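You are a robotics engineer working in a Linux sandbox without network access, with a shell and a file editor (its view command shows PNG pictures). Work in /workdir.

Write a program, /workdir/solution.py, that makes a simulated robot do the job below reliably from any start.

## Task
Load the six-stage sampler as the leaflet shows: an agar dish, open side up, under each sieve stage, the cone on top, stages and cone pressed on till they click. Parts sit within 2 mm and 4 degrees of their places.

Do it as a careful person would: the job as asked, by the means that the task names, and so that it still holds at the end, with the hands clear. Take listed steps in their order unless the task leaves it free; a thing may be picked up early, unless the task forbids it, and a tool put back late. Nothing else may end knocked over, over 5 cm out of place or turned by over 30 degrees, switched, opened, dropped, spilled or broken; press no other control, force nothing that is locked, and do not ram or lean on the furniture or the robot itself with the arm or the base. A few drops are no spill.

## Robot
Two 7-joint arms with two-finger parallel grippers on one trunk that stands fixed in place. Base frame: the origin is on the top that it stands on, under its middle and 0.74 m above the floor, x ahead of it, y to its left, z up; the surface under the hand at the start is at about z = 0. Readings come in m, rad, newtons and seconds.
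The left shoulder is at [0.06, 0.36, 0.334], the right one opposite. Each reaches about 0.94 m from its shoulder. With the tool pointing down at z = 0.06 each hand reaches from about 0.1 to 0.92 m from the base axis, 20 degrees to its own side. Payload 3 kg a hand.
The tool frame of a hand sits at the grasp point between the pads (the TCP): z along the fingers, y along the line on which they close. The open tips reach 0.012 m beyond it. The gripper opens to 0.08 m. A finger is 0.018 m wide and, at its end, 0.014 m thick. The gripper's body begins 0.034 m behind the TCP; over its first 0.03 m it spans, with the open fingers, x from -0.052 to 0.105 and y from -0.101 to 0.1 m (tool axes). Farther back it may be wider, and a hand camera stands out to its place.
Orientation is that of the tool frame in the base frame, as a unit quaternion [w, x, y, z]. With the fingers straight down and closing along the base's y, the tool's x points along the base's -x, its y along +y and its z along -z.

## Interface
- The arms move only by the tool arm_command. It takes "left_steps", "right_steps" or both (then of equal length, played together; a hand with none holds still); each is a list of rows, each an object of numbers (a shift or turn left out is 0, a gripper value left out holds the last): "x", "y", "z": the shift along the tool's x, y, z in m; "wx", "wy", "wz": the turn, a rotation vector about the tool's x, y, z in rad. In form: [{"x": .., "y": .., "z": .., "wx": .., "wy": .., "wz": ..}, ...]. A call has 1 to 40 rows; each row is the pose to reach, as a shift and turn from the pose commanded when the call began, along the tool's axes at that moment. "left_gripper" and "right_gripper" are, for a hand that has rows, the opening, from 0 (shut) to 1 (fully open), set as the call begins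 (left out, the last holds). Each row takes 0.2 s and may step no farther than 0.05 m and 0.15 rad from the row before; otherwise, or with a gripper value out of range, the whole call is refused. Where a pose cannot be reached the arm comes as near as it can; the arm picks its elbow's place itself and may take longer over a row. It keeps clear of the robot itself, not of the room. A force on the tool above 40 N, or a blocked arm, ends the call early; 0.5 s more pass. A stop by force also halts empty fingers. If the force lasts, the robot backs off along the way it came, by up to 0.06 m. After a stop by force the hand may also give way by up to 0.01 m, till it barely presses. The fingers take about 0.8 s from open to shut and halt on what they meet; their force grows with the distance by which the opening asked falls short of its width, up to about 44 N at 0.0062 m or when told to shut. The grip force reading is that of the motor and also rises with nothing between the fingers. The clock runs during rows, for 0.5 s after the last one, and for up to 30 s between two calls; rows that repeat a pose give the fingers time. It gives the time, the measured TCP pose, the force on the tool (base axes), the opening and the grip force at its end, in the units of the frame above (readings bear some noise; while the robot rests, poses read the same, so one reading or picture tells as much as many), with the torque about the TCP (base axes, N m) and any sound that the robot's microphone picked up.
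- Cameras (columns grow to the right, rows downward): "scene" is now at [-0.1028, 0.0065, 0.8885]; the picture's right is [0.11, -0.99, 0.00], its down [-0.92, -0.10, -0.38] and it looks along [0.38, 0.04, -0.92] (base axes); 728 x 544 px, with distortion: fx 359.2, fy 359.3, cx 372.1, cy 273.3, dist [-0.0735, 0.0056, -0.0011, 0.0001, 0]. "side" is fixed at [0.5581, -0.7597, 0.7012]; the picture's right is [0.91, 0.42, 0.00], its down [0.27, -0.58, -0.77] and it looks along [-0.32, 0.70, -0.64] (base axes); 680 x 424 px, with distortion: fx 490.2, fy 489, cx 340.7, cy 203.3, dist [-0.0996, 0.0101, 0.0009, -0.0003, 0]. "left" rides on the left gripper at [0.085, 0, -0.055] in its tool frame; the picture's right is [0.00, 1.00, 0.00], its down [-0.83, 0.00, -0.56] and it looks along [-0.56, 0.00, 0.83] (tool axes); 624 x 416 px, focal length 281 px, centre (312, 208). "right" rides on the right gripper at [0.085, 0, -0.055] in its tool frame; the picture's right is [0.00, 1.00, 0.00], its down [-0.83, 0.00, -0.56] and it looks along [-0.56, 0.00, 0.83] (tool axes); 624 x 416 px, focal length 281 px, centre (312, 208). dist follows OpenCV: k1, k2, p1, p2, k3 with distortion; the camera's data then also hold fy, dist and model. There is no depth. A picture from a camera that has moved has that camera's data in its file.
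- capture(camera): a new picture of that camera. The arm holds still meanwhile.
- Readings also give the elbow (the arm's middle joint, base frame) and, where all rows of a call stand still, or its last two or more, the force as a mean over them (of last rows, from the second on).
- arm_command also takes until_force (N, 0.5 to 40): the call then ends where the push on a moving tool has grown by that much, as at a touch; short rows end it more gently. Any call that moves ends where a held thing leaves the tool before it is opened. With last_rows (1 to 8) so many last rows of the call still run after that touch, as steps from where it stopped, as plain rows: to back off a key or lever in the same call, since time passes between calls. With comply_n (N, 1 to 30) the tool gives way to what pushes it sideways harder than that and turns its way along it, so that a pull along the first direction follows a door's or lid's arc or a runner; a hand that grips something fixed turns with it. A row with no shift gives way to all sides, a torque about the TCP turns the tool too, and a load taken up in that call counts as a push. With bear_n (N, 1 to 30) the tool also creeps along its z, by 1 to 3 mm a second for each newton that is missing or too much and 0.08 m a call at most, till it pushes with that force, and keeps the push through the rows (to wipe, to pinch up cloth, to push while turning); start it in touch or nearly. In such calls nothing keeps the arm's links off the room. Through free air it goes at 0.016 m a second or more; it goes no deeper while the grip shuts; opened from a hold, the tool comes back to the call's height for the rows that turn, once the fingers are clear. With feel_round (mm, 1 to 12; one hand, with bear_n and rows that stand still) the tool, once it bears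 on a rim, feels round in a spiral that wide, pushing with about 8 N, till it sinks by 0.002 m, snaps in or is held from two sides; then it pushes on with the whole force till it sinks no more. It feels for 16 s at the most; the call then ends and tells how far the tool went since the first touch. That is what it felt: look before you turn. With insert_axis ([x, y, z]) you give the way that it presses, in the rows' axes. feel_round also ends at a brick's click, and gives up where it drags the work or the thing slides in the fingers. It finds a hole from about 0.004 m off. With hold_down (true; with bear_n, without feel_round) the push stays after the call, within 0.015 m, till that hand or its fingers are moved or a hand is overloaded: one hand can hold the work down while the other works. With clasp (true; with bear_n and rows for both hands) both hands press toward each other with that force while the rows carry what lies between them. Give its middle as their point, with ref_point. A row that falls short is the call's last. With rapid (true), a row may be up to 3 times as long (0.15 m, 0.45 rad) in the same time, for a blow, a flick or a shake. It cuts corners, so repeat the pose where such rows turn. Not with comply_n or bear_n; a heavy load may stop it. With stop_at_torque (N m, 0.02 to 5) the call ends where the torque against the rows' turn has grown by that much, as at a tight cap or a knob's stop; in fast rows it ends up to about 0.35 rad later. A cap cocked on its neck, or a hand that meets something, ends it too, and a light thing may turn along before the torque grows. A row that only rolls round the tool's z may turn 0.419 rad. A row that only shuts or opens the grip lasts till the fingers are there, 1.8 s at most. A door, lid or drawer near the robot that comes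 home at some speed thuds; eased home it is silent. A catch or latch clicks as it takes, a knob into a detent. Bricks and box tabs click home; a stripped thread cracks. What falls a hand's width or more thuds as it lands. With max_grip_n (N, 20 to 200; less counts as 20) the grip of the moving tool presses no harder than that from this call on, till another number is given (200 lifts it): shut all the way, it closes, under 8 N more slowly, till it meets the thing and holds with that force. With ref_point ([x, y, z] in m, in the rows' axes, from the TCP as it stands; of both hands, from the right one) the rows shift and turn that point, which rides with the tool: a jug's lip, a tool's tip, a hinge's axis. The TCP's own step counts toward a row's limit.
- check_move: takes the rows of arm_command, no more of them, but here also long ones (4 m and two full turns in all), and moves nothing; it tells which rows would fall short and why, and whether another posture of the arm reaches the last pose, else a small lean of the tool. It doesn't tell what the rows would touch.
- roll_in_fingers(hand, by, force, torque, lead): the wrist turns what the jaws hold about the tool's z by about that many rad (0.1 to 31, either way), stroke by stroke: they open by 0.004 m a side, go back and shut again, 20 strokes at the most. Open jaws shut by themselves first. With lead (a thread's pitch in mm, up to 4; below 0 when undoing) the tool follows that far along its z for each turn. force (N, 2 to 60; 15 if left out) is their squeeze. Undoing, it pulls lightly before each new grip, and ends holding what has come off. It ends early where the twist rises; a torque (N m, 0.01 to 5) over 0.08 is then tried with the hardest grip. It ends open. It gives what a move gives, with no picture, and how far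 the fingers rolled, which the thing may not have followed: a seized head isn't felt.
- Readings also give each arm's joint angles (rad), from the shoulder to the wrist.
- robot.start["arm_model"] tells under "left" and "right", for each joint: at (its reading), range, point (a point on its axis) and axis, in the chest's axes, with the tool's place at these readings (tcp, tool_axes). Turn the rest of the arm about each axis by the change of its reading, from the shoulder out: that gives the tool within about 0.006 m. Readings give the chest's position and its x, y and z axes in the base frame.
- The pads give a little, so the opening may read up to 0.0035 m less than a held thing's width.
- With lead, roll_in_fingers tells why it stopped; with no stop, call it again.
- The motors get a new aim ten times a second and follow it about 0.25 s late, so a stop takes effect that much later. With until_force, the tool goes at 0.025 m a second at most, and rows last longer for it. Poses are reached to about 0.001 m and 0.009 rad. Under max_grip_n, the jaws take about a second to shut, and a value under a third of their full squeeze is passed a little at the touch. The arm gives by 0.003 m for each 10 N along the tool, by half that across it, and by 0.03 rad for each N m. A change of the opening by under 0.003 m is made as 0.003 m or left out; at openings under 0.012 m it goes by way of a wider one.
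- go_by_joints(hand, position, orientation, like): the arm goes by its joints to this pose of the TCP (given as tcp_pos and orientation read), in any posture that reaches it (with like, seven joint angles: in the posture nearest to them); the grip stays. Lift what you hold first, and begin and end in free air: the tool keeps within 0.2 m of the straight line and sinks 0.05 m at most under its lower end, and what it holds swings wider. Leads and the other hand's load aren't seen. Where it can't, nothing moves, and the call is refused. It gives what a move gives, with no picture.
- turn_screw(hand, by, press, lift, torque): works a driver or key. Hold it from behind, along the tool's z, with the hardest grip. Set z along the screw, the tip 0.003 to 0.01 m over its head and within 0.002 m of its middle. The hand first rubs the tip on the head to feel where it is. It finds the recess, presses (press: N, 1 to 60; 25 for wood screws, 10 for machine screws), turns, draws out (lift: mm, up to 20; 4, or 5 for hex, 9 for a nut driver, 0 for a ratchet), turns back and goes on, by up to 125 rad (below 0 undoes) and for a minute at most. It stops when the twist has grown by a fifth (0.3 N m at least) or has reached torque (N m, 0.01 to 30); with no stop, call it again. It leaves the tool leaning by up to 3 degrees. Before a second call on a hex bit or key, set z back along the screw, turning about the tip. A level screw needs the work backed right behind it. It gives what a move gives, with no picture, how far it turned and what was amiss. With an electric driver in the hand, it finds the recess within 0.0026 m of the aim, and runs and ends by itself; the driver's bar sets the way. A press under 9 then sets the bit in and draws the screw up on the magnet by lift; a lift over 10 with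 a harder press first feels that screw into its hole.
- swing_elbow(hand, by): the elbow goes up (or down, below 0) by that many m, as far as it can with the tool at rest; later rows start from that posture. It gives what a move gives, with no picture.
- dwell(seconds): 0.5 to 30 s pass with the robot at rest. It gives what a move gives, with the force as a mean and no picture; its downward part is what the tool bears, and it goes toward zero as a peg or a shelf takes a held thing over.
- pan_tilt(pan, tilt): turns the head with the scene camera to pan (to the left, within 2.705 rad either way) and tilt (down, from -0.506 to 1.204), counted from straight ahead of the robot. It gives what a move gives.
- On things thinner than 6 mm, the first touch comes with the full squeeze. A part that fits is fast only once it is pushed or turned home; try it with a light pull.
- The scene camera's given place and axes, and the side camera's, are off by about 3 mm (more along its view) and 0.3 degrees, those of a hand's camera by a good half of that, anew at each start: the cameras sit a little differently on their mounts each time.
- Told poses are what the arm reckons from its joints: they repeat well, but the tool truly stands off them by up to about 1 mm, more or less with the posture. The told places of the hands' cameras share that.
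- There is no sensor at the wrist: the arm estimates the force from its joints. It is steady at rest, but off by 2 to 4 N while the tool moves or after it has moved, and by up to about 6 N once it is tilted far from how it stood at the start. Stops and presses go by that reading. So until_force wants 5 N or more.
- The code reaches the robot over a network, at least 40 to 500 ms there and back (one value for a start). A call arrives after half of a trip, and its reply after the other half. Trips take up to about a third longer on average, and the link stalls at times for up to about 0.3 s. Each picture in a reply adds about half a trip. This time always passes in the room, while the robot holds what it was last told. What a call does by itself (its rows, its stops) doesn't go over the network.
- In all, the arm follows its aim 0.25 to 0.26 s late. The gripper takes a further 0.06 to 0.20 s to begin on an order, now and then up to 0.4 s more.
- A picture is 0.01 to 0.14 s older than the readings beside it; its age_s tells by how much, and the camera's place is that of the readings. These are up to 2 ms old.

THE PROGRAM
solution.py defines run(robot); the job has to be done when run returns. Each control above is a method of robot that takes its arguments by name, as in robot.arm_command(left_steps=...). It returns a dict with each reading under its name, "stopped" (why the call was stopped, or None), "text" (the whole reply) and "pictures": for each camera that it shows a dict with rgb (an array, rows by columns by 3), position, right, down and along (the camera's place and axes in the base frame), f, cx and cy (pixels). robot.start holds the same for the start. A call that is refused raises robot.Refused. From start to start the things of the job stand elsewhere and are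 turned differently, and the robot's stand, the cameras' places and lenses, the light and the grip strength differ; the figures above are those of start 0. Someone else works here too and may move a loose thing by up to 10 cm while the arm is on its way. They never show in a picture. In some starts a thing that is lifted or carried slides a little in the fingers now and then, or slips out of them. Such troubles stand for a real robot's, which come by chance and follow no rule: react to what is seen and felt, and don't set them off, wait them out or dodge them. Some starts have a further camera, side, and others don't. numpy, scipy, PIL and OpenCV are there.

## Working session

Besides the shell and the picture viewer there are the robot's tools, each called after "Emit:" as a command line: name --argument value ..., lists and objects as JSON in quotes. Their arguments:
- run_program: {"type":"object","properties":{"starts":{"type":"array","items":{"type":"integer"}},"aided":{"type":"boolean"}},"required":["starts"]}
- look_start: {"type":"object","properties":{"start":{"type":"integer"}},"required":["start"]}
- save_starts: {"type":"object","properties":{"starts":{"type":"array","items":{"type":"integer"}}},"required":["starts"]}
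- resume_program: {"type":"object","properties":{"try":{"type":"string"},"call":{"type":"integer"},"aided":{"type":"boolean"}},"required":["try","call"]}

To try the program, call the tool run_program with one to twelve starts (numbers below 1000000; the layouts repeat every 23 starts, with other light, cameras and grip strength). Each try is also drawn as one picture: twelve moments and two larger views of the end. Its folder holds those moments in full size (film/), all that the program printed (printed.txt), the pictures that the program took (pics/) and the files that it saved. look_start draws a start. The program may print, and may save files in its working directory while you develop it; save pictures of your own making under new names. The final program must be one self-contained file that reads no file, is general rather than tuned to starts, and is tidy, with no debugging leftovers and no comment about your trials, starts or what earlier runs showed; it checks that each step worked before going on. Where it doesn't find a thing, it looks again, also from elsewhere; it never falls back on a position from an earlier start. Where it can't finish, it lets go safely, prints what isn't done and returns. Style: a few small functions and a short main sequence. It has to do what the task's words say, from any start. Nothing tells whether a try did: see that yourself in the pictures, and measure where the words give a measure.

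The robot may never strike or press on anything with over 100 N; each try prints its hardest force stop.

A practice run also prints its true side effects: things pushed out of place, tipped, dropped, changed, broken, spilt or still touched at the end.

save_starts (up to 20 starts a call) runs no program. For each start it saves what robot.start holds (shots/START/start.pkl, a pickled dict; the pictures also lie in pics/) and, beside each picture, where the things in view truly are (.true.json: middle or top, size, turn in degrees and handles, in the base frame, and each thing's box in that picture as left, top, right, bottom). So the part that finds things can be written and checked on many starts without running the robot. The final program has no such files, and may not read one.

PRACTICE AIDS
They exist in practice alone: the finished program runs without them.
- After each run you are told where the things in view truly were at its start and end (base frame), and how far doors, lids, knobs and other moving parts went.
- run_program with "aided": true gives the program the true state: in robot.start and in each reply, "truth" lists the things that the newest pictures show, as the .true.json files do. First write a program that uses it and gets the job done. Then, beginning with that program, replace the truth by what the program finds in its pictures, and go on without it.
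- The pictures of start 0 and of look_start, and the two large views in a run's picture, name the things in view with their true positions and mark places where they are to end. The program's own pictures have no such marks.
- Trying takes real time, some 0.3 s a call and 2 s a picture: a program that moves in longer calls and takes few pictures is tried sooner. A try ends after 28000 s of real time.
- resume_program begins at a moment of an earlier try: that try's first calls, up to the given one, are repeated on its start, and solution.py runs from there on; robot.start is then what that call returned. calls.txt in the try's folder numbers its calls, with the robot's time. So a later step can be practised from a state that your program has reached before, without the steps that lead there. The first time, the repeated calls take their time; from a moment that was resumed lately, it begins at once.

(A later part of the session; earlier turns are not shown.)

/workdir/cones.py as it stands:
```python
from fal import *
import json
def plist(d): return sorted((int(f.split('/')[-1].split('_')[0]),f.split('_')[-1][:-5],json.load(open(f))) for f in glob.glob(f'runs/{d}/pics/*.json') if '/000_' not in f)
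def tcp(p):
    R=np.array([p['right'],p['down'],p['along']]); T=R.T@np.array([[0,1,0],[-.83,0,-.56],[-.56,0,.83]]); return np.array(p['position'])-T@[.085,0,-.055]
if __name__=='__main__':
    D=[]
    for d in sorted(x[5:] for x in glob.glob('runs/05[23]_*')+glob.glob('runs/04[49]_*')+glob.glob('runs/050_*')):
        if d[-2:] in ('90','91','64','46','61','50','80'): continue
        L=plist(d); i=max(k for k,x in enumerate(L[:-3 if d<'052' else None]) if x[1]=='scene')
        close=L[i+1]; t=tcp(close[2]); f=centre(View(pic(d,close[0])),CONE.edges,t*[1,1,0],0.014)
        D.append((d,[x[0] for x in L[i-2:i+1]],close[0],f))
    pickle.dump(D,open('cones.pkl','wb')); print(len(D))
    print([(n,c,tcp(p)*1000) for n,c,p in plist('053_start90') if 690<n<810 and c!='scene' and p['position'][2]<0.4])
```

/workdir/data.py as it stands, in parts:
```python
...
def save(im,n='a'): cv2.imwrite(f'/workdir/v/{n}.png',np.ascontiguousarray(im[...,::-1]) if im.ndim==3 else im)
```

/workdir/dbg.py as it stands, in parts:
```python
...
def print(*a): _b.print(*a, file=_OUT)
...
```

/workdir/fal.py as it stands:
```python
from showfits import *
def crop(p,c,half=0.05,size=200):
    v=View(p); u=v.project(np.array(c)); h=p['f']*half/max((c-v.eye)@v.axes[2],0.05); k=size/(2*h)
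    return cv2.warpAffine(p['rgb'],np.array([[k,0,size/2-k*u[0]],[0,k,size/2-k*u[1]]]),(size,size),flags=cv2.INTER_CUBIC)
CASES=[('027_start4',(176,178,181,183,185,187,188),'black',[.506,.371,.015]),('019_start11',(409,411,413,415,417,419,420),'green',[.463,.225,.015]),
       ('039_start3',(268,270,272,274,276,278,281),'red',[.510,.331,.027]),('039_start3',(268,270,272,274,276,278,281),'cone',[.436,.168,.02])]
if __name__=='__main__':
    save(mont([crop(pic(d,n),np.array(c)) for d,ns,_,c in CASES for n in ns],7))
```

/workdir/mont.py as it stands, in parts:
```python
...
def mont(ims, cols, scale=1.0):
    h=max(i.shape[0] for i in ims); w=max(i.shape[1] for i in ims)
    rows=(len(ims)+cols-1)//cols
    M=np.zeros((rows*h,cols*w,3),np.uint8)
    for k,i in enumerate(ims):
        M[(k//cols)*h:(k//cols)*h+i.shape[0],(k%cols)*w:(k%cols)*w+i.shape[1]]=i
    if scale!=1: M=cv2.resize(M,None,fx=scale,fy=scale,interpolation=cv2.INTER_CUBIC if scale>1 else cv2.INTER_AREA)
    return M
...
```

```bash
cd /workdir && cat > lastcheck.py <<'EOF'
from cones import *
import shutil
runs=sorted(x[5:] for x in glob.glob('runs/06[56]_*'))
imgs=[]
for d in runs:
    L=plist(d)
    hand=[x for x in L if x[1] in('left','right')]
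    sc=[x for x in L if x[1]=='scene']
    t=tcp(hand[-1][2])
    im=np.ascontiguousarray(crop(pic(d,sc[-1][0]),np.array([t[0],t[1],0.1]),40,240))
    cv2.putText(im,d[-3:],(4,18),0,0.6,(255,255,255),2)
    imgs.append(im)
save(mont(imgs,6)); shutil.copy('v/a.png','v/towers.png')
imgs=[]
for d,lev in (('065_start163',4),('066_start151',5),('066_start156',2),('066_start158',4)):
    L=plist(d)
    hand=[x for x in L if x[1] in('left','right')]
    ax=tcp(hand[-1][2])
    near=[(n,c,tcp(p)) for n,c,p in hand if np.linalg.norm((tcp(p)-ax)[:2])<0.03]
    print(d,[(n,c,round(t[2],3),round((t[2]-0.081-0.034)/0.024,1)) for n,c,t in near])
EOF
python lastcheck.py; grep -n "def crop" -A8 *.py | head -30
```

```text
065_start163 [(15, 'left', np.float64(0.133), np.float64(0.7)), (18, 'left', np.float64(0.134), np.float64(0.8)), (22, 'left', np.float64(0.084), np.float64(-1.3)), (26, 'left', np.float64(0.083), np.float64(-1.3)), (33, 'right', np.float64(0.084), np.float64(-1.3)), (37, 'right', np.float64(0.083), np.float64(-1.3)), (40, 'right', np.float64(0.134), np.float64(0.8)), (44, 'right', np.float64(0.133), np.float64(0.8)), (47, 'right', np.float64(0.084), np.float64(-1.3)), (204, 'left', np.float64(0.114), np.float64(-0.0)), (214, 'left', np.float64(0.116), np.float64(0.0)), (240, 'left', np.float64(0.115), np.float64(-0.0)), (292, 'left', np.float64(0.139), np.float64(1.0)), (298, 'left', np.float64(0.14), np.float64(1.0)), (325, 'left', np.float64(0.137), np.float64(0.9)), (330, 'left', np.float64(0.117), np.float64(0.1)), (379, 'left', np.float64(0.163), np.float64(2.0)), (384, 'left', np.float64(0.163), np.float64(2.0)), (412, 'left', np.float64(0.161), np.float64(1.9)), (455, 'right', np.float64(0.184), np.float64(2.9)), (462, 'right', np.float64(0.185), np.float64(2.9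)), (488, 'left', np.float64(0.185), np.float64(2.9)), (536, 'left', np.float64(0.211), np.float64(4.0)), (542, 'left', np.float64(0.211), np.float64(4.0)), (566, 'left', np.float64(0.208), np.float64(3.9)), (617, 'right', np.float64(0.235), np.float64(5.0)), (622, 'right', np.float64(0.235), np.float64(5.0)), (651, 'left', np.float64(0.233), np.float64(4.9)), (695, 'left', np.float64(0.285), np.float64(7.1))]
066_start151 [(13, 'left', np.float64(0.133), np.float64(0.8)), (17, 'left', np.float64(0.134), np.float64(0.8)), (20, 'left', np.float64(0.084), np.float64(-1.3)), (24, 'left', np.float64(0.084), np.float64(-1.3)), (30, 'right', np.float64(0.081), np.float64(-1.4)), (34, 'right', np.float64(0.084), np.float64(-1.3)), (37, 'right', np.float64(0.135), np.float64(0.8)), (41, 'right', np.float64(0.133), np.float64(0.8)), (44, 'right', np.float64(0.084), np.float64(-1.3)), (48, 'right', np.float64(0.084), np.float64(-1.3)), (108, 'left', np.float64(0.114), np.float64(-0.0)), (115, 'left', np.float64(0.115), np.float64(-0.0)), (141, 'left', np.float64(0.112), np.float64(-0.1)), (204, 'left', np.float64(0.139), np.float64(1.0)), (211, 'left', np.float64(0.139), np.float64(1.0)), (239, 'left', np.float64(0.136), np.float64(0.9)), (288, 'left', np.float64(0.162), np.float64(1.9)), (293, 'left', np.float64(0.164), np.float64(2.0)), (319, 'right', np.float64(0.159), np.float64(1.8)), (366, 'left', np.float64(0.187), np.float64(3.0)), (371, 'left', np.float64(0.189), np.float64(3.1)), (395, 'left', np.float64(0.184), np.float64(2.9)), (437, 'left', np.float64(0.209), np.float64(3.9)), (447, 'left', np.float64(0.21), np.float64(3.9)), (469, 'left', np.float64(0.209), np.float64(3.9)), (512, 'right', np.float64(0.237), np.float64(5.1)), (517, 'right', np.float64(0.235), np.float64(5.0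)), (541, 'right', np.float64(0.231), np.float64(4.8)), (593, 'right', np.float64(0.284), np.float64(7.0))]
066_start156 [(15, 'left', np.float64(0.084), np.float64(-1.3)), (19, 'left', np.float64(0.084), np.float64(-1.3)), (22, 'left', np.float64(0.134), np.float64(0.8)), (26, 'left', np.float64(0.134), np.float64(0.8)), (29, 'left', np.float64(0.084), np.float64(-1.3)), (33, 'left', np.float64(0.085), np.float64(-1.3)), (39, 'right', np.float64(0.084), np.float64(-1.3)), (44, 'right', np.float64(0.084), np.float64(-1.3)), (47, 'right', np.float64(0.134), np.float64(0.8)), (51, 'right', np.float64(0.133), np.float64(0.8)), (54, 'right', np.float64(0.084), np.float64(-1.3)), (58, 'right', np.float64(0.084), np.float64(-1.3)), (119, 'left', np.float64(0.113), np.float64(-0.1)), (125, 'left', np.float64(0.114), np.float64(-0.0)), (152, 'left', np.float64(0.114), np.float64(-0.1)), (193, 'right', np.float64(0.137), np.float64(0.9)), (201, 'right', np.float64(0.138), np.float64(1.0)), (227, 'right', np.float64(0.133), np.float64(0.8)), (282, 'right', np.float64(0.161), np.float64(1.9)), (288, 'right', np.float64(0.163), np.float64(2.0)), (315, 'left', np.float64(0.161), np.float64(1.9)), (364, 'right', np.float64(0.184), np.float64(2.9)), (371, 'right', np.float64(0.185), np.float64(2.9)), (392, 'left', np.float64(0.186), np.float64(3.0)), (435, 'right', np.float64(0.209), np.float64(3.9)), (441, 'right', np.float64(0.211), np.float64(4.0)), (463, 'right', np.float64(0.208), np.float64(3.9)), (523, 'right', np.float64(0.235), np.float64(5.0)), (532, 'right', np.float64(0.236), np.float64(5.0)), (557, 'left', np.float64(0.232), np.float64(4.9)), (596, 'left', np.float64(0.285), np.float64(7.1))]
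066_start158 [(15, 'left', np.float64(0.134), np.float64(0.8)), (18, 'left', np.float64(0.133), np.float64(0.8)), (22, 'left', np.float64(0.084), np.float64(-1.3)), (26, 'left', np.float64(0.084), np.float64(-1.3)), (32, 'right', np.float64(0.083), np.float64(-1.3)), (36, 'right', np.float64(0.084), np.float64(-1.3)), (39, 'right', np.float64(0.135), np.float64(0.8)), (43, 'right', np.float64(0.133), np.float64(0.7)), (46, 'right', np.float64(0.084), np.float64(-1.3)), (141, 'right', np.float64(0.112), np.float64(-0.1)), (148, 'right', np.float64(0.113), np.float64(-0.1)), (190, 'left', np.float64(0.115), np.float64(0.0)), (214, 'left', np.float64(0.113), np.float64(-0.1)), (220, 'left', np.float64(0.093), np.float64(-0.9)), (273, 'right', np.float64(0.136), np.float64(0.9)), (279, 'right', np.float64(0.137), np.float64(0.9)), (308, 'left', np.float64(0.136), np.float64(0.9)), (352, 'left', np.float64(0.163), np.float64(2.0)), (361, 'left', np.float64(0.163), np.float64(2.0)), (399, 'right', np.float64(0.16), np.float64(1.9)), (597, 'left', np.float64(0.16), np.float64(1.9)), (637, 'right', np.float64(0.185), np.float64(2.9)), (642, 'right', np.float64(0.188), np.float64(3.1)), (668, 'left', np.float64(0.184), np.float64(2.9)), (715, 'right', np.float64(0.211), np.float64(4.0)), (724, 'right', np.float64(0.212), np.float64(4.0)), (748, 'left', np.float64(0.209), np.float64(3.9)), (793, 'right', np.float64(0.235), np.float64(5.0)), (798, 'right', np.float64(0.235), np.float64(5.0)), (822, 'left', np.float64(0.234), np.float64(4.9)), (865, 'left', np.float64(0.287), np.float64(7.2))]
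fal.py:2:def crop(p,c,half=0.05,size=200):
fal.py-3-    v=View(p); u=v.project(np.array(c)); h=p['f']*half/max((c-v.eye)@v.axes[2],0.05); k=size/(2*h)
fal.py-4-    return cv2.warpAffine(p['rgb'],np.array([[k,0,size/2-k*u[0]],[0,k,size/2-k*u[1]]]),(size,size),flags=cv2.INTER_CUBIC)
fal.py-5-CASES=[('027_start4',(176,178,181,183,185,187,188),'black',[.506,.371,.015]),('019_start11',(409,411,413,415,417,419,420),'green',[.463,.225,.015]),
fal.py-6-       ('039_start3',(268,270,272,274,276,278,281),'red',[.510,.331,.027]),('039_start3',(268,270,272,274,276,278,281),'cone',[.436,.168,.02])]
fal.py-7-if __name__=='__main__':
fal.py-8-    save(mont([crop(pic(d,n),np.array(c)) for d,ns,_,c in CASES for n in ns],7))
```

```bash
cd /workdir && sed -n 420,760p solution.py
```

```text
        reach = np.minimum(distance("left", places), distance("right", places))
        room = np.minimum(self.obstacles().query(places + 0.02 * UP)[0], np.linalg.norm(places - away_from, axis=1) / 2)
        cramped, awkward = np.maximum(0.09 - room, 0), np.maximum(abs(reach - 0.41) - 0.1, 0)
        cost = np.linalg.norm(places - near, axis=1) + 8 * cramped + 4 * awkward
        return places[np.argsort(cost)]

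    def obstacles(self, without=(), tower=True):
        parts = [solid(part) for part in self.parts if not any(part is other for other in without)]
        return KDTree(np.vstack([self.fixtures, *parts, *([self.tower] if tower else [])]))


# ---------------------------------------------------------------- planning

def tool_axes(poses):
    return Rotation.from_euler("ZY", poses[..., 3:] + [0, np.pi]).as_matrix()


def lifted(pose, by):
    return pose + np.multiply.outer(by, [0, 0, 1, 0, 0])


def bearing(hand, point):
    return np.arctan2(point[1] - SHOULDER[hand][1], point[0] - SHOULDER[hand][0])


def distance(hand, points):
    return np.linalg.norm(points[..., :2] - SHOULDER[hand][:2], axis=-1)


def holding(foot, yaw, hold):
    """The pose in which a held part stands at foot."""
    return np.r_[foot + hold.ahead * heading(yaw) + hold.height * UP, yaw, hold.lean]


def lowest(lean, tips=0.004):
    """How low the leaning hand may go: its body and camera off the bench, its finger tips that high."""
    s, c = np.sin(lean), np.cos(lean)
    return max(tips + 0.012 * c + 0.009 * abs(s), 0.005 + 0.053 * s - 0.044 * c, 0.004 - 0.106 * s - 0.042 * c)


def fresh_hold(shape, lean, tilt, offset=0.0):
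    """An upright part is held as low as can be, a fallen one at its waist."""
    height = max(stand(shape, tilt), lowest(lean)) if tilt else lowest(lean, shape.tip)
    return Hold(lean, 0.003 * np.sin(lean) + offset, height)


def handlings(part, margin):
    """Ways to handle a part, as (cost, hold at taking, hold at putting).

    Where room is short, the pads may grip an upright part off their middle.
    By leaning back, the hand turns a fallen part from upside down onto its side, or from its side upright.
    """
    shape, grips = part.shape, product(LEANS, [0])
    if margin < 0 and not part.tilt:
        grips = product(np.linspace(LEANS[0], LEANS[-1], 17), (0, 0.005, -0.005))
    for lean, offset in grips:
        hold = fresh_hold(shape, lean, part.tilt, offset)
        yield max(lean, -6 * lean) + 100 * abs(offset), hold, hold
    if part.tilt:
        for lean, back in [(0.95, -0.57)] if part.tilt == np.pi else [(0.92, -0.35), (0.72, -0.4), (0.45, -0.45)]:
            hold, turn = fresh_hold(shape, lean, part.tilt), lean - back
            ahead, _, up = Rotation.from_euler("Y", -turn).apply([hold.ahead, 0, hold.height - stand(shape, part.tilt)])
            yield -8 * turn, hold, Hold(back, ahead, max(up + stand(shape, part.tilt - turn), lowest(back)))


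def posture(hand, poses):
    """The arm with its elbow straight up: the wrist's place and the axes of the elbow, the forearm and the wrist."""
    z = tool_axes(poses)[..., 2]
    flange = poses[:, :3] - 0.207 * z - SHOULDER[hand]
    forearm = flange * [1, 1, 0]
    for _ in range(6):
        hinge = unit(np.cross(forearm, z))
        span = flange - 0.088 * np.cross(z, hinge)
        length, elbow = np.linalg.norm(span, axis=1, keepdims=True), unit(np.cross(UP, span))
        dip = np.arccos(np.minimum((0.393 ** 2 + length ** 2 - 0.327 ** 2) / (2 * 0.393 * length), 1)) + 0.212
        forearm = unit(span * np.cos(dip) + np.cross(elbow, span) * np.sin(dip))
    return SHOULDER[hand] + span, elbow, forearm, hinge


def joint_angles(hand, pose):
    wrist, elbow, forearm, hinge = np.vstack(posture(hand, pose[None]))
    to_elbow = wrist - SHOULDER[hand] - 0.384 * forearm + 0.0825 * np.cross(elbow, forearm)
    upper = Rotation.from_rotvec(-0.255 * elbow).apply(to_elbow)
    axes = unit(np.array([[0, 1, 0], UP, elbow, upper, elbow, forearm, hinge, *tool_axes(pose).T[[2, 1]]]))
    angles = np.arctan2(np.sum(np.cross(axes[:-2], axes[2:]) * axes[1:-1], 1), np.sum(axes[:-2] * axes[2:], 1))
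    angles[::2] *= -SIDE[hand]
    angles[6] -= 2 * np.pi * (angles[6] > 2.3)
    return angles


def arm_balls(hand, poses):
    """Balls round the arm, and the least reach that its joints have to spare."""
    (wrist, elbow, forearm, hinge), z = posture(hand, poses), tool_axes(poses)[..., 2]
    length, bend = np.linalg.norm(wrist - SHOULDER[hand], axis=1), np.sum(np.cross(forearm, z) * hinge, 1)
    spare = np.min([0.4 * (length - 0.195), 0.71 - length, 0.1 * (bend - 0.1), 0.1 * (np.sum(hinge * elbow, 1) - 0.15)])
    flange, bulge = poses[:, :3] - 0.207 * z, wrist - SIDE[hand] * 0.075 * hinge
    balls = [(flange + k * z, radius) for k, radius in ((-0.04, 0.054), (0, 0.054), (0.04, 0.046), (0.08, 0.046))]
    balls += [(bulge - k * forearm, 0.062) for k in (0, 0.06, 0.12)]
    return balls + [(wrist - k * forearm, 0.068) for k in (0, 0.2, 0.26, 0.32)], spare


def hand_boxes(hand, opening):
    """Body, bracket, camera, wrist handle and fingers as [lowest corner, highest corner] in the tool's frame."""
    y = opening / 2
    finger = np.array([[[-0.009, y, 0.003], [0.009, y + 0.016, 0.012]], [[-0.01, y, -0.01], [0.01, y + 0.021, 0.003]],
                       [[-0.011, y, -0.034], [0.011, y + 0.028, -0.01]]])
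    body = [[[-0.027, -0.103, -0.1], [0.027, 0.103, -0.032]], [[-0.054, -0.021, -0.09], [0, 0.021, -0.044]],
            [[0, -0.017, -0.085], [0.106, 0.017, -0.042]], [[-0.03, 0, -0.152], [0.03, 0.09 * SIDE[hand], -0.1]]]
    return np.sort(np.vstack([body, finger, finger * [1, -1, 1]]), 1)


def clearance(hand, poses, opening, obstacles, load=0.0):
    """The least gap that arm, hand and a load hanging so deep keep; below 0 also if a pose is out of reach."""
    balls, spare = arm_balls(hand, poses)
    balls += [(poses[:, :3] + (0.018 - load) * UP, 0.042)] if load else []
    gaps = (obstacles.query(middle, distance_upper_bound=0.1)[0].min() - radius for middle, radius in balls)
    gap = min(0.022, spare, *gaps)
    low, high = hand_boxes(hand, opening).transpose(1, 0, 2)
    for pose, tool in zip(poses, tool_axes(poses)):
        if gap > -LEEWAY:
            near = obstacles.data[obstacles.query_ball_point(pose[:3] - 0.065 * tool[:, 2], 0.14)]
            beyond = abs(((near - pose[:3]) @ tool)[:, None] - (low + high) / 2) - (high - low) / 2
            gap = (np.linalg.norm(beyond.clip(0), axis=-1) + beyond.max(-1).clip(None, 0)).min(initial=gap)
    return gap


def jaws(part, margin):
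    """How far the fingers open to take the part."""
    return part.shape.grip + (0.01 if margin >= 0 else 0.005) + 0.008 * np.sin(part.tilt)


def stations(hand, foot, hold, opening, obstacles, margin=MARGINS[0]):
    """The poses in which the hand can come straight down to a part at foot, cheapest first, as (cost, pose)."""
    found, slim, wanted = [], opening + 2 * min(margin, 0), max(margin, margin / 2)
    for twist in SIDE[hand] * np.arange(-2.85, 1.9, 0.15 if margin > 0 else 0.075):
        pose = holding(foot, bearing(hand, foot) + twist, hold)
        gap = clearance(hand, lifted(pose, [0, HOVER / 2]), slim, obstacles) - wanted
        if gap > 0 and clearance(hand, lifted(pose, [HOVER]), opening, obstacles) > LEEWAY:
            found.append((0.2 * abs(twist) + 0.013 / min(gap + 0.001, 0.013) - 1, pose))
    return sorted(found, key=lambda station: station[0])


def polar(hand, pose):
    """A pose as seen from the shoulder: bearing, distance, height, yaw beyond the bearing, lean."""
    return np.r_[bearing(hand, pose), distance(hand, pose), pose[2], pose[3] - bearing(hand, pose), pose[4]]


def sweep(hand, *corners):
    """Steps through polar poses, so swinging round the shoulder."""
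    steps = []
    for a, b in zip(corners, corners[1:]):
        way, turn = np.linalg.norm((b - a)[:3] * [max(a[1], b[1]), 1, 1]), np.hypot((b - a)[[0, 3]].sum(), (b - a)[4])
        steps.extend(np.linspace(a, b, int(np.ceil(max(way / 0.035, turn / 0.12))) + 1)[1:])
    swing, reach, height, twist, lean = np.transpose(steps or corners[-1:])
    return np.c_[SHOULDER[hand][:2] + reach[:, None] * heading(swing)[:, :2], height, swing + twist, lean]


def routes(hand, start, goal, opening, obstacles, load=0.0, least=LEEWAY):
    """Ways from start to goal: first those that pass well clear, short and low ones foremost, then the tight ones."""
    a, b = polar(hand, start), polar(hand, goal)
    random = np.random.default_rng(0)
    detours = [[np.r_[end[:2], max(end[2], level), end[3:]] for end in (a, b)]
               for level in (0, 0.12, 0.18, 0.25, 0.32, 0.42)]
    for width in np.linspace(0, 1, 120):
        first, last = [a, b] + width * random.uniform(-1, 1, (2, 1)) * [1, 0, 0, 0, 0]
        progress = np.sort(random.uniform(-0.3, 1.3, (2, 5)).clip(0, 1), 0)
        aside = width * random.uniform([0, -0.03, 0, -0.4, -0.2], [0, 0.1, 0.12, 0.4, 0.2], (2, 5))
        detours.append([first, *(first + progress * (last - first) + aside), last])
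    ways = [sweep(hand, a, *detour, b) for detour in detours]
    ways.sort(key=lambda way: np.sum(1 + 25 * bool(load) * way[:, 2]))
    at_ends, tight = clearance(hand, np.array([start, goal]), opening, obstacles, load), []
    for way in ways:
        gap = clearance(hand, np.vstack([way, (way + [start, *way[:-1]]) / 2]), opening, obstacles, load)
        if gap > 0.9 * (at_ends if at_ends > 0 else 0.02):
            yield way
        elif gap > least:
            tight.append((gap, way))
    yield from (way for _, way in sorted(tight, key=lambda entry: -entry[0]))


# ---------------------------------------------------------------- the arms

class Rig:
    """The robot, and what it has found out."""

    def __init__(self, robot):
        self.robot = robot
        self.arms = [Arm(self, hand) for hand in SIDE]
        self.sampler = None  # its axis and its pieces
        self.clicks = 0  # joints heard to snap shut, less those heard to pop open
        self.misses = []  # parts as they were expected, where a hand came for them in vain
        self.measured = []  # parts as they were seen from close by, the latest first

    def call(self, control, **arguments):
        try:
            reply = getattr(self.robot, control)(**arguments)
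        except self.robot.Refused as why:
            raise Setback(f"a move was refused ({why})") from why
        heard = str(reply.get("heard"))
        self.clicks += heard.count("snap") - heard.count("pop")
        return reply

    def look(self, camera, shift=0.0):
        return View(self.call("capture", camera=camera)["pictures"][camera], shift)

    def survey(self, lookouts=1, loaded=0):
        """The bench as seen from the head and from so many high places of each hand; the hands end at the first."""
        views = []
        for arm in self.arms:
            for lookout in LOOKOUTS[arm.hand][lookouts - 1::-1]:
                if np.linalg.norm(arm.pose - lookout) > 0.05:
                    arm.move(lookout, **{f"{arm.hand}_gripper": 1.0})
                views.append(arm.look())
            arm.raise_elbow()
        bench = Bench([*views, self.look("scene")], loaded, self.sampler, self.misses)
        bench.parts = [self.refined(part) for part in bench.parts]
        return bench

    def refined(self, part):
        """The part at its place as measured from close by, if it is still seen about there."""
        return next((part._replace(foot=seen.foot) for seen in self.measured if part.resembles(seen, 0.012)), part)


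class Arm:
    """One arm with its gripper and camera."""

    def __init__(self, rig, hand):
        self.rig, self.hand, self.reply = rig, hand, rig.robot.start
        self.mount = np.zeros(3)  # how far the camera sits from its told place, in the tool's frame
        self.axis = None  # where this arm finds the sampler's axis
        self.letdowns = []  # poses in which taking a part failed

    def reads(self, name):
        return np.array(self.reply[f"{self.hand}_{name}"])

    @property
    def tool(self):
        return Rotation.from_quat(np.roll(self.reads("orientation"), -1)).as_matrix()

    @property
    def pose(self):
        place, tool = self.reads("tcp_pos"), self.tool
        twist = np.arctan2(-tool[0, 1], tool[1, 1]) - bearing(self.hand, place)
        yaw = bearing(self.hand, place) + (twist + np.pi) % (2 * np.pi) - np.pi
        return np.r_[place, yaw, np.arctan2(tool[2, 0], -tool[2, 2])]

    def rows(self, poses):
        shifts = (poses[:, :3] - self.reads("tcp_pos")) @ self.tool
        return np.c_[shifts, Rotation.from_matrix(self.tool.T @ tool_axes(poses)).as_rotvec()]

    def steps(self, rows):
        return {f"{self.hand}_steps": [dict(zip(("x", "y", "z", "wx", "wy", "wz"), map(float, row))) for row in rows]}

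    def command(self, rows, **options):
        self.reply = self.rig.call("arm_command", **self.steps(rows), **options)

    def shift(self, by, rows=1, **options):
        self.command(np.linspace(0, by @ self.tool, rows + 1)[1:], **options)

    def can_follow(self, poses):
        some = np.unique([*np.linspace(0, len(poses) - 1, 38).round().astype(int), poses[:, 2].argmin()])
        with suppress(Setback):
            return "fall short" not in self.rig.call("check_move", **self.steps(self.rows(poses[some])))["text"]
        return False

    def follow(self, poses, **options):
        for leg in np.array_split(poses, len(poses) // 36 + 1):
            self.command(self.rows(leg), **options)
            if self.reply["stopped"] or np.linalg.norm((self.pose - leg[-1])[:3]) > 0.012:
                raise Setback(f"the {self.hand} arm did not arrive ({self.reply['stopped'] or 'out of reach'})")

    def move(self, pose, **options):
        self.follow(sweep(self.hand, polar(self.hand, self.pose), polar(self.hand, pose)), **options)

    def lower(self, pose):
        """Go down to the pose or to the first touch; gives the height that is left."""
        count = int(np.clip((self.pose[2] - pose[2]) / 0.002, 5, 40))
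        self.command(self.rows(np.linspace(self.pose, pose, count + 1)[1:]), until_force=7)
        return self.pose[2] - pose[2]

    def settle(self, pose):
        """Move there unless something is in the way, and work off what the arm misses it by."""
        for _ in range(5):
            if np.linalg.norm((self.pose - pose) * [1, 1, 0.4, 0, 0.03]) > 0.0005:
                self.move(pose, until_force=9)

    def travel(self, goal, obstacles, load=0.0):
        """Go by a clear way; where it is tight, slowly and ready to stop at a touch."""
        room = self.reads("opening"), obstacles, load
        way = next(filter(self.can_follow, islice(routes(self.hand, self.pose, goal, *room, -LEEWAY), 30)), None)
        if way is None:
            raise Setback(f"the {self.hand} arm has no clear way")
        gaps = [clearance(self.hand, np.linspace(a, b, 4), *room) for a, b in zip([self.pose, *way], way)]
        for tight, stretch in groupby(range(len(way)), lambda k: gaps[k] < 0.01):
            self.follow(way[list(stretch)], **{"until_force": 12} if tight else {})

    def failed_near(self, pose):
        return sum(np.exp(-np.linalg.norm((pose - other) * [30, 30, 0, 3, 3])) for other in self.letdowns)

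    def holds(self, shape):
        return abs(self.reads("opening") - shape.grip) < 0.006

    def caught(self, part):
        """Whether the fingers have the part; a fallen one at any width."""
        return self.reads("opening") > 0.01 if part.tilt else self.holds(part.shape)

    def raise_elbow(self):
        """The elbow drifts aside as the arm swings, and there the arm is jerky. In small steps, the hand stays put."""
        place = dict(hand=self.hand, position=self.reads("tcp_pos").tolist(),
                     orientation=self.reads("orientation").tolist())
        now, upright = self.reads("joint angles"), joint_angles(self.hand, self.pose)
        with suppress(Setback):
            for angles in np.linspace(now, upright, round(abs(upright - now).max() / 0.45) + 1)[1:]:
                self.reply = self.rig.call("go_by_joints", **place, like=angles.tolist())

    def grip(self, opening, **options):
        self.shift(0 * UP, **{f"{self.hand}_gripper": min(1.0, opening / 0.08)}, **options)

    def look(self):
        return self.rig.look(self.hand, self.tool @ self.mount)


# ---------------------------------------------------------------- the job

def withdraw(arm, obstacles):
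    """Back to the lookout, if need be by way of straight up."""
    try:
        arm.travel(LOOKOUTS[arm.hand][0], obstacles)
    except Setback:
        arm.shift(0.1 * UP, 5, until_force=12)
        arm.travel(LOOKOUTS[arm.hand][0], obstacles)


def calibrate(arm, bench):
    """Sight the base's hole from several sides: the lines of sight meet only if the camera's place is right."""
    hole, obstacles, poses = bench.axis + BASE_SEAT * UP, bench.obstacles(), []
    for lean, height in ((0, 0.05), (0.3, 0.1), (0.6, 0.05)):
        options = stations(arm.hand, hole, Hold(lean, 0, height), 0.08, obstacles)
        around = sorted((pose for cost, pose in options if cost < 0.32), key=lambda pose: pose[3], reverse=lean == 0.3)
        poses += around[:1] + around[-1:]
    left, right = [0.05 * np.eye(5)[:3]], [np.zeros(3)]
```

```bash
cd /workdir && sed -n 760,1090p solution.py
```

```text
    left, right = [0.05 * np.eye(5)[:3]], [np.zeros(3)]
    for pose in poses:
        with suppress(Setback):
            arm.travel(pose, obstacles)
            view = arm.look()
            hole = centre(view, BASE_HOLE, hole, 0.012)
            across = np.eye(3) - np.outer(unit(hole - view.eye), unit(hole - view.eye))
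            left.append(across @ np.c_[-arm.tool, np.eye(3)[:, :2]])
            right.append(across @ (view.eye - BASE_SEAT * UP))
    withdraw(arm, obstacles)
    solution = np.linalg.lstsq(np.vstack(left), np.hstack(right), rcond=None)[0]
    if len(left) < 3 or abs(np.vstack(left) @ solution - np.hstack(right)).max() > 0.0015:
        raise Setback("the views of the sampler's base disagree")
    arm.mount, arm.axis = solution[:3], np.r_[solution[3:], 0]


def find_sampler(rig):
    """Find the sampler and let each arm measure it from close by."""
    rig.call("pan_tilt", pan=0.15, tilt=1.15)
    for arm in rig.arms:
        arm.move(np.r_[arm.pose[0] - 0.03, arm.pose[1], 0.45, arm.pose[3:]])
        arm.move(LOOKOUTS[arm.hand][0])
    for lookouts in (1, 2, 3):
        bench = rig.survey(lookouts)
        with suppress(Setback):
            for arm in rig.arms:
                if arm.axis is None:
                    calibrate(arm, bench)
            axis = np.mean([arm.axis for arm in rig.arms], 0)
            return axis, [piece + axis - bench.axis for piece in bench.sampler[1]]
    raise Setback("the sampler's base was not found")


def choices(arm, bench, part, place, without):
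    """The arm's poses for taking the part and for putting it at that place, as (cost, plan).

    A part on its side is righted only from the way it faces. Failing that, it is put down facing a better way.
    """
    opening, stretch = jaws(part, bench.margin), 3 * max(0, distance(arm.hand, part.foot) - 0.5)
    here, there = (bench.obstacles([part, *without], tower=foot[2] < BASE_SEAT) for foot in (part.foot, place))
    for cost, first, last in handlings(part, bench.margin):
        takes = stations(arm.hand, part.foot, first, opening, here, bench.margin)
        puts = stations(arm.hand, place, last, opening, there, bench.margin) if takes else []
        for take_cost, take in takes:
            so_far, askew = cost + stretch + take_cost + 12 * arm.failed_near(take), part.facing - take[3]
            if part.tilt in (0, np.pi) or (first is not last and np.cos(askew) > 0.99):
                for put_cost, put in puts[:8:3]:
                    yield so_far + put_cost, Plan(arm, part, take, place, put[3], last)
            elif first is last:
                for put_cost, put in puts[::3]:
                    awkward = 4 + 12 * abs(np.sin(askew)) - 4 * np.cos(put[3] + askew - bearing(arm.hand, place))
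                    yield so_far + put_cost + awkward, Plan(arm, part, take, place, put[3], last)


def plan_move(arms, bench, part, target=None, without=()):
    """How an arm can bring the part to a place on the bench or, with no target, onto the sampler; or None."""
    if part.tilt and target is None:
        return None
    shape, obstacles = part.shape, bench.obstacles([part, *without])
    opening, load = jaws(part, bench.margin), fresh_hold(shape, 0.6, part.tilt).height
    places = [arm.axis + bench.seat_height * UP if target is None else target for arm in arms]
    options = [choice for arm, place in zip(arms, places) for choice in choices(arm, bench, part, place, without)]
    failed = []
    for _, plan in sorted(options, key=lambda option: option[0]):
        arm, take, put = plan.arm, plan.take, holding(plan.target, plan.yaw, plan.hold)
        traits = np.array([SIDE[arm.hand], take[3], 3 * take[4], put[3] / 2, *60 * take[:2]])
        if any(np.linalg.norm(traits - other) < 0.28 for other in failed):
            continue
        there = next(routes(arm.hand, arm.pose, lifted(take, HOVER), opening, obstacles), None)
        if there is not None and arm.can_follow(np.vstack([there, take])):
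            for onward in islice(routes(arm.hand, there[-1], lifted(put, HOVER), opening, obstacles, load), 2):
                if arm.can_follow(np.vstack([there, onward, put])):
                    return plan
        failed.append(traits)
    return None


def plan_room(arms, bench, part):
    """A move that frees the part: a neighbour out of the way, or else itself to a roomier place, righted if fallen."""
    near = sorted(bench.parts, key=lambda other: np.linalg.norm(other.foot - part.foot))
    count = next((k for k in range(1, 7) if plan_move(arms, bench, part, without=near[1:k])), 1)
    plans = (plan_move(arms, bench, other, place) for other in reversed(near[:count])
             for place in bench.free_places(other.foot, part.foot)[:24 if part.tilt else 9:3])
    found = islice(filter(None, plans), 8 if part.tilt else 1)
    return max(found, key=lambda plan: plan.take[4] - plan.hold.lean, default=None)


def plan_anyhow(arms, bench, parts):
    """A move that loads or frees one of the parts and has not failed twice, with as much room as can be had."""
    for bench.margin, planner, part in product(MARGINS, (plan_move, plan_room), parts):
        plan = planner(arms, bench, part)
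        if plan and plan.arm.failed_near(plan.take) < 1.5:
            return plan
    raise Setback("it is out of reach")


def plan_ahead(arms, bench, part):
    """A move that frees the part now, unless it can be taken as well at its turn."""
    for bench.margin in MARGINS:
        if plan_move(arms, bench.at_turn_of(part), part):
            break
        plan = plan_room(arms, bench, part)
        if plan:
            return plan
    return None


def confirm(view, part):
    """The part's exact place in a close view; None if it is not there, or lies otherwise than expected."""
    upright, foot = view.shows(part), centre(view, part.shape.edges, part.foot, 0.014)
    if part.name == "dish":  # upside down, it shows no edge of the agar inside its rim
        upright &= sharpness(view, AGAR_EDGE, foot) > 0.38 * sharpness(view, DISH_RIM, foot)
    if not part.tilt:
        return foot if upright else None
    fill, seen = lying([view], part, 0.25)
    return seen.foot if fill > FILLED[part.name] and not upright else None


def pick(arm, bench, part, pose):
    """Look at the part from close by, grip it and lift it. The try counts as a failure till the grip has worked."""
    arm.letdowns.append(pose)
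    arm.grip(jaws(part, bench.margin))
    arm.travel(lifted(pose, HOVER), bench.obstacles([part]))
    arm.rig.misses.append(part)
    foot = confirm(arm.look(), part)
    if foot is None:
        raise Setback("it is not where it was looked for")
    arm.rig.measured.insert(0, part._replace(foot=foot))
    pose = pose + np.r_[foot - part.foot, 0, 0]
    arm.settle(lifted(pose, 0.03))
    if arm.lower(pose) > 0.003:
        raise Setback("the hand met something on its way down")
    arm.settle(pose)
    arm.grip(0, max_grip_n=20)
    if not arm.caught(part):
        raise Setback("the fingers did not close on it")
    arm.letdowns.pop()
    arm.rig.misses.pop()
    arm.rig.measured.pop(0)
    with suppress(Setback):
        arm.move(lifted(arm.pose, HOVER))
    if not arm.caught(part):
        raise Setback("it slipped out as it was lifted")


def seen_hold(arm, shape, hold):
    """How the part sits in the fingers now: as before, unless it clearly has slid."""
    if not arm.holds(shape):
        raise Setback("it left the fingers")
    view, pose = arm.look(), arm.pose
    ahead, side = heading(pose[3]), heading(pose[3] + np.pi / 2)
    foot = pose[:3] - hold.ahead * ahead - hold.height * UP
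    freedom = np.array([[*ahead, 0, 0, 0], [*UP, 0, 0, 0], [*np.cross(side, foot - pose[:3]), *side]])
    unmoved = fit(view, shape.edges, foot, freedom * [[0.0012], [0.0015], [0.02]])[2]
    foot, turn, contrast = fit(view, shape.edges, foot, freedom * [[0.01], [0.012], [0.3]])
    if contrast < (1.06 + 0.5 * abs(turn @ side)) * unmoved:
        return hold
    hand = Rotation.from_rotvec(-turn).apply(pose[:3] - foot)
    return Hold(pose[4] - turn @ side, hand @ ahead, hand[2])


def seat(arm, shape, place, yaw, hold):
    """Lower the held part into its seat; where it catches on the rim, look again and try a little to and fro."""
    for offset in (0, 0, 0.0015, -0.0015, 0.003, -0.003):
        hold = seen_hold(arm, shape, hold)
        pose = holding(place + offset * heading(yaw), yaw, hold)
        with suppress(Setback):
            arm.settle(lifted(pose, 0.009))
            if arm.lower(lifted(pose, 0.0005)) < 0.0036 and arm.holds(shape):
                return
        arm.move(lifted(pose, 0.04))
    raise Setback("it keeps catching on the rim")


def press(arm, pose, joints):
    """Push on the sampler with the finger tips till so many joints have clicked; gives their last height over the pose.

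    A side force of a few newtons pops the lower joints open. So the hand gives way to it, goes in along the slant
    at which the yielding arm pushes straight down, and eases off to where it truly is. A tight joint is swayed home.
    """
    arm.settle(lifted(pose, 0.009))
    arm.move(lifted(pose, 0.004))
    aim, idle, slant = arm.pose[:3], arm.reads("wrist_force"), -unit(UP + 0.3 * heading(bearing(arm.hand, pose)))
    for _ in range(24):
        force, height = arm.reads("wrist_force") - idle * [1, 1, 0], arm.pose[2] - pose[2]
        if arm.rig.clicks >= joints or arm.reply["stopped"] or height < -0.005 or force[2] > PRESS:
            break
        step = 0.0002 * force * [1, 1, 0] + 0.0013 * (slant if force[2] > 4 else -UP)
        arm.shift(step, 2)
        aim = aim + step
    if arm.rig.clicks < joints and not arm.reply["stopped"]:
        arm.command(SWAY @ arm.tool)
    back = (arm.pose[:3] - aim) * (not arm.reply["stopped"])
    arm.command(np.vstack([np.linspace(0, back, 11)[1:], np.linspace(back, back + 0.005 * UP, 6)[1:]]) @ arm.tool)
    arm.move(lifted(pose, 0.02))
    return height


def fasten(arm, shape, place, yaw, lean):
    """Press till the part has clicked, and any joint below that has popped open has clicked again."""
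    s, c = np.sin(lean), np.cos(lean)
    inside_rim = min(0.018 * c, (shape.height - shape.face) * c / max(abs(s), 0.01))  # of the tips' width
    ahead = 0.012 * s - np.clip(8 * lean, -1, 1) * (0.009 * c - max(inside_rim - 0.0105, 0))
    tips = Hold(lean, ahead, shape.face + 0.012 * c + 0.009 * abs(s))
    joints = 1 + round((place[2] - BASE_SEAT) / PITCH)
    arm.grip(0)
    for _ in range(8):
        height = press(arm, holding(place, yaw, tips), joints)
        if arm.rig.clicks >= joints:
            return
        if not -0.005 < height < 0.002:
            raise Setback("it is not in its seat")


def let_go(arm, shape):
    opening = arm.reads("opening")
    arm.grip(np.clip(shape.grip + 0.011, opening, opening + 0.012))
    arm.move(lifted(arm.pose, HOVER))


def set_down(arm, part, place, yaw, hold, obstacles):
    """Stand the held part at that place on the bench, or else right below."""
    shape = part.shape
    try:
        arm.travel(lifted(holding(place, yaw, hold), HOVER), obstacles, hold.height)
        pose = holding(place, yaw, hold if part.tilt else seen_hold(arm, shape, hold))
        arm.move(lifted(pose, 0.02), until_force=12)
        arm.lower(pose)
    except Setback:
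        if arm.holds(shape):
            arm.lower(lifted(arm.pose, hold.height - arm.pose[2]))
        raise


def put_on(arm, shape, place, yaw, hold, obstacles):
    """Put the held part on the sampler."""
    arm.travel(lifted(holding(place, yaw, hold), HOVER), obstacles, hold.height)
    arm.raise_elbow()
    seat(arm, shape, place, yaw, hold)
    let_go(arm, shape)
    if shape is not DISH:
        fasten(arm, shape, place, yaw, hold.lean)
    elif not arm.look().shows(Part("dish", place)):
        raise Setback("it did not stay in its seat")


def carry_out(plan, bench):
    """Make the move; whatever comes of it, the hand ends empty at its lookout."""
    arm, part, take, target, yaw, hold = plan
    shape, obstacles = part.shape, bench.obstacles([part])
    try:
        pick(arm, bench, part, take)
        if target[2] < BASE_SEAT:
            return set_down(arm, part, target, yaw, hold, obstacles)
        try:
            put_on(arm, shape, target, yaw, hold, obstacles)
        except Setback as why:
            arm.shift(0 * UP, 2)
            if not arm.holds(shape):
                raise Lost(why) from why
            set_down(arm, part, part.foot, take[3], hold, obstacles)
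            raise
    finally:
        with suppress(Setback):
            let_go(arm, shape)
        with suppress(Setback):
            withdraw(arm, obstacles)


def free_cramped_parts(rig):
    """Move parts that the growing tower would cut off to roomier places."""
    for _ in range(8):
        rig.misses.clear()
        bench = rig.survey()
        plan = next(filter(None, (plan_ahead(rig.arms, bench, part) for part in bench.parts if not part.tilt)), None)
        if not plan:
            return
        with suppress(Setback):
            carry_out(plan, bench)


def next_move(rig, loaded, on_tower):
    """Look and plan; where that gives no easy move, look from more places and try harder. Gives plan and bench."""
    for lookouts in (1, 3, 3):
        bench = rig.survey(lookouts, loaded)
        parts = [Part(ORDER[loaded], bench.axis + (bench.seat_height + 0.002) * UP)] * on_tower
        parts += sorted((part for part in bench.parts if part.name == ORDER[loaded]),
                        key=lambda part: np.linalg.norm(part.foot - bench.axis) + part.tilt)
        for plan in filter(None, (plan_move(rig.arms, bench, part) for part in parts)):
            return plan, bench
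        if lookouts > 1:
            if parts:
                return plan_anyhow(rig.arms, bench, parts), bench
            rig.misses.clear()
    raise Setback("it is nowhere to be seen")


def load_next(rig, loaded):
    """Bring the next part of the leaflet onto the sampler. A part that got away is first looked for on the tower."""
    on_tower = False
    for _ in range(MOVES):
        plan, bench = next_move(rig, loaded, on_tower)
        try:
            carry_out(plan, bench)
            if plan.target[2] >= BASE_SEAT:
                return
        except Setback as why:
            if rig.clicks > loaded // 2:
                return
            print(f"Another try with the {plan.part.name} part: {why}.")
            on_tower = isinstance(why, Lost)
    raise Setback("it failed too often")


def run(robot):
    rig, loaded = Rig(robot), 0
    try:
        rig.sampler = find_sampler(rig)
        free_cramped_parts(rig)
        for loaded in range(len(ORDER)):
            load_next(rig, loaded)
        loose = len(STAGES) + 1 - rig.clicks
        print(f"Not done: {loose} of the joints did not click." if loose > 0 else "The sampler is loaded.")
    except Setback as why:
        print(f"Not loaded: {', '.join(ORDER[loaded:])}; {why}.")
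```

```bash
cd /workdir && cat > lastcheck.py <<'EOF'
from cones import *
import shutil
runs=sorted(x[5:] for x in glob.glob('runs/06[56]_*'))
imgs=[]
for d in runs:
    L=plist(d)
    hand=[x for x in L if x[1] in('left','right')]
    sc=[x for x in L if x[1]=='scene']
    t=tcp(hand[-1][2])
    im=np.ascontiguousarray(crop(pic(d,sc[-1][0]),np.array([t[0],t[1],0.1]),0.075,240))
    cv2.putText(im,d[-3:],(4,18),0,0.6,(255,255,255),2)
    imgs.append(im)
save(mont(imgs,6)); shutil.copy('v/a.png','v/towers.png')
imgs=[]
for d,lev,ns in (('065_start163',4,(536,542)),('066_start151',5,(512,517)),('066_start156',2,(282,288)),('066_start158',4,(715,724))):
    L={n:p for n,c,p in plist(d)}
    for n in ns:
        t=tcp(L[n])
        im=np.ascontiguousarray(crop(pic(d,n),np.array([t[0],t[1],0.034+0.024*lev+0.02]),0.06,340))
        cv2.putText(im,f'{d[-3:]} #{n}',(4,18),0,0.6,(255,255,255),2)
        imgs.append(im)
save(mont(imgs,4)); shutil.copy('v/a.png','v/dishes.png')
EOF
python lastcheck.py
```

```text
(no output)
```

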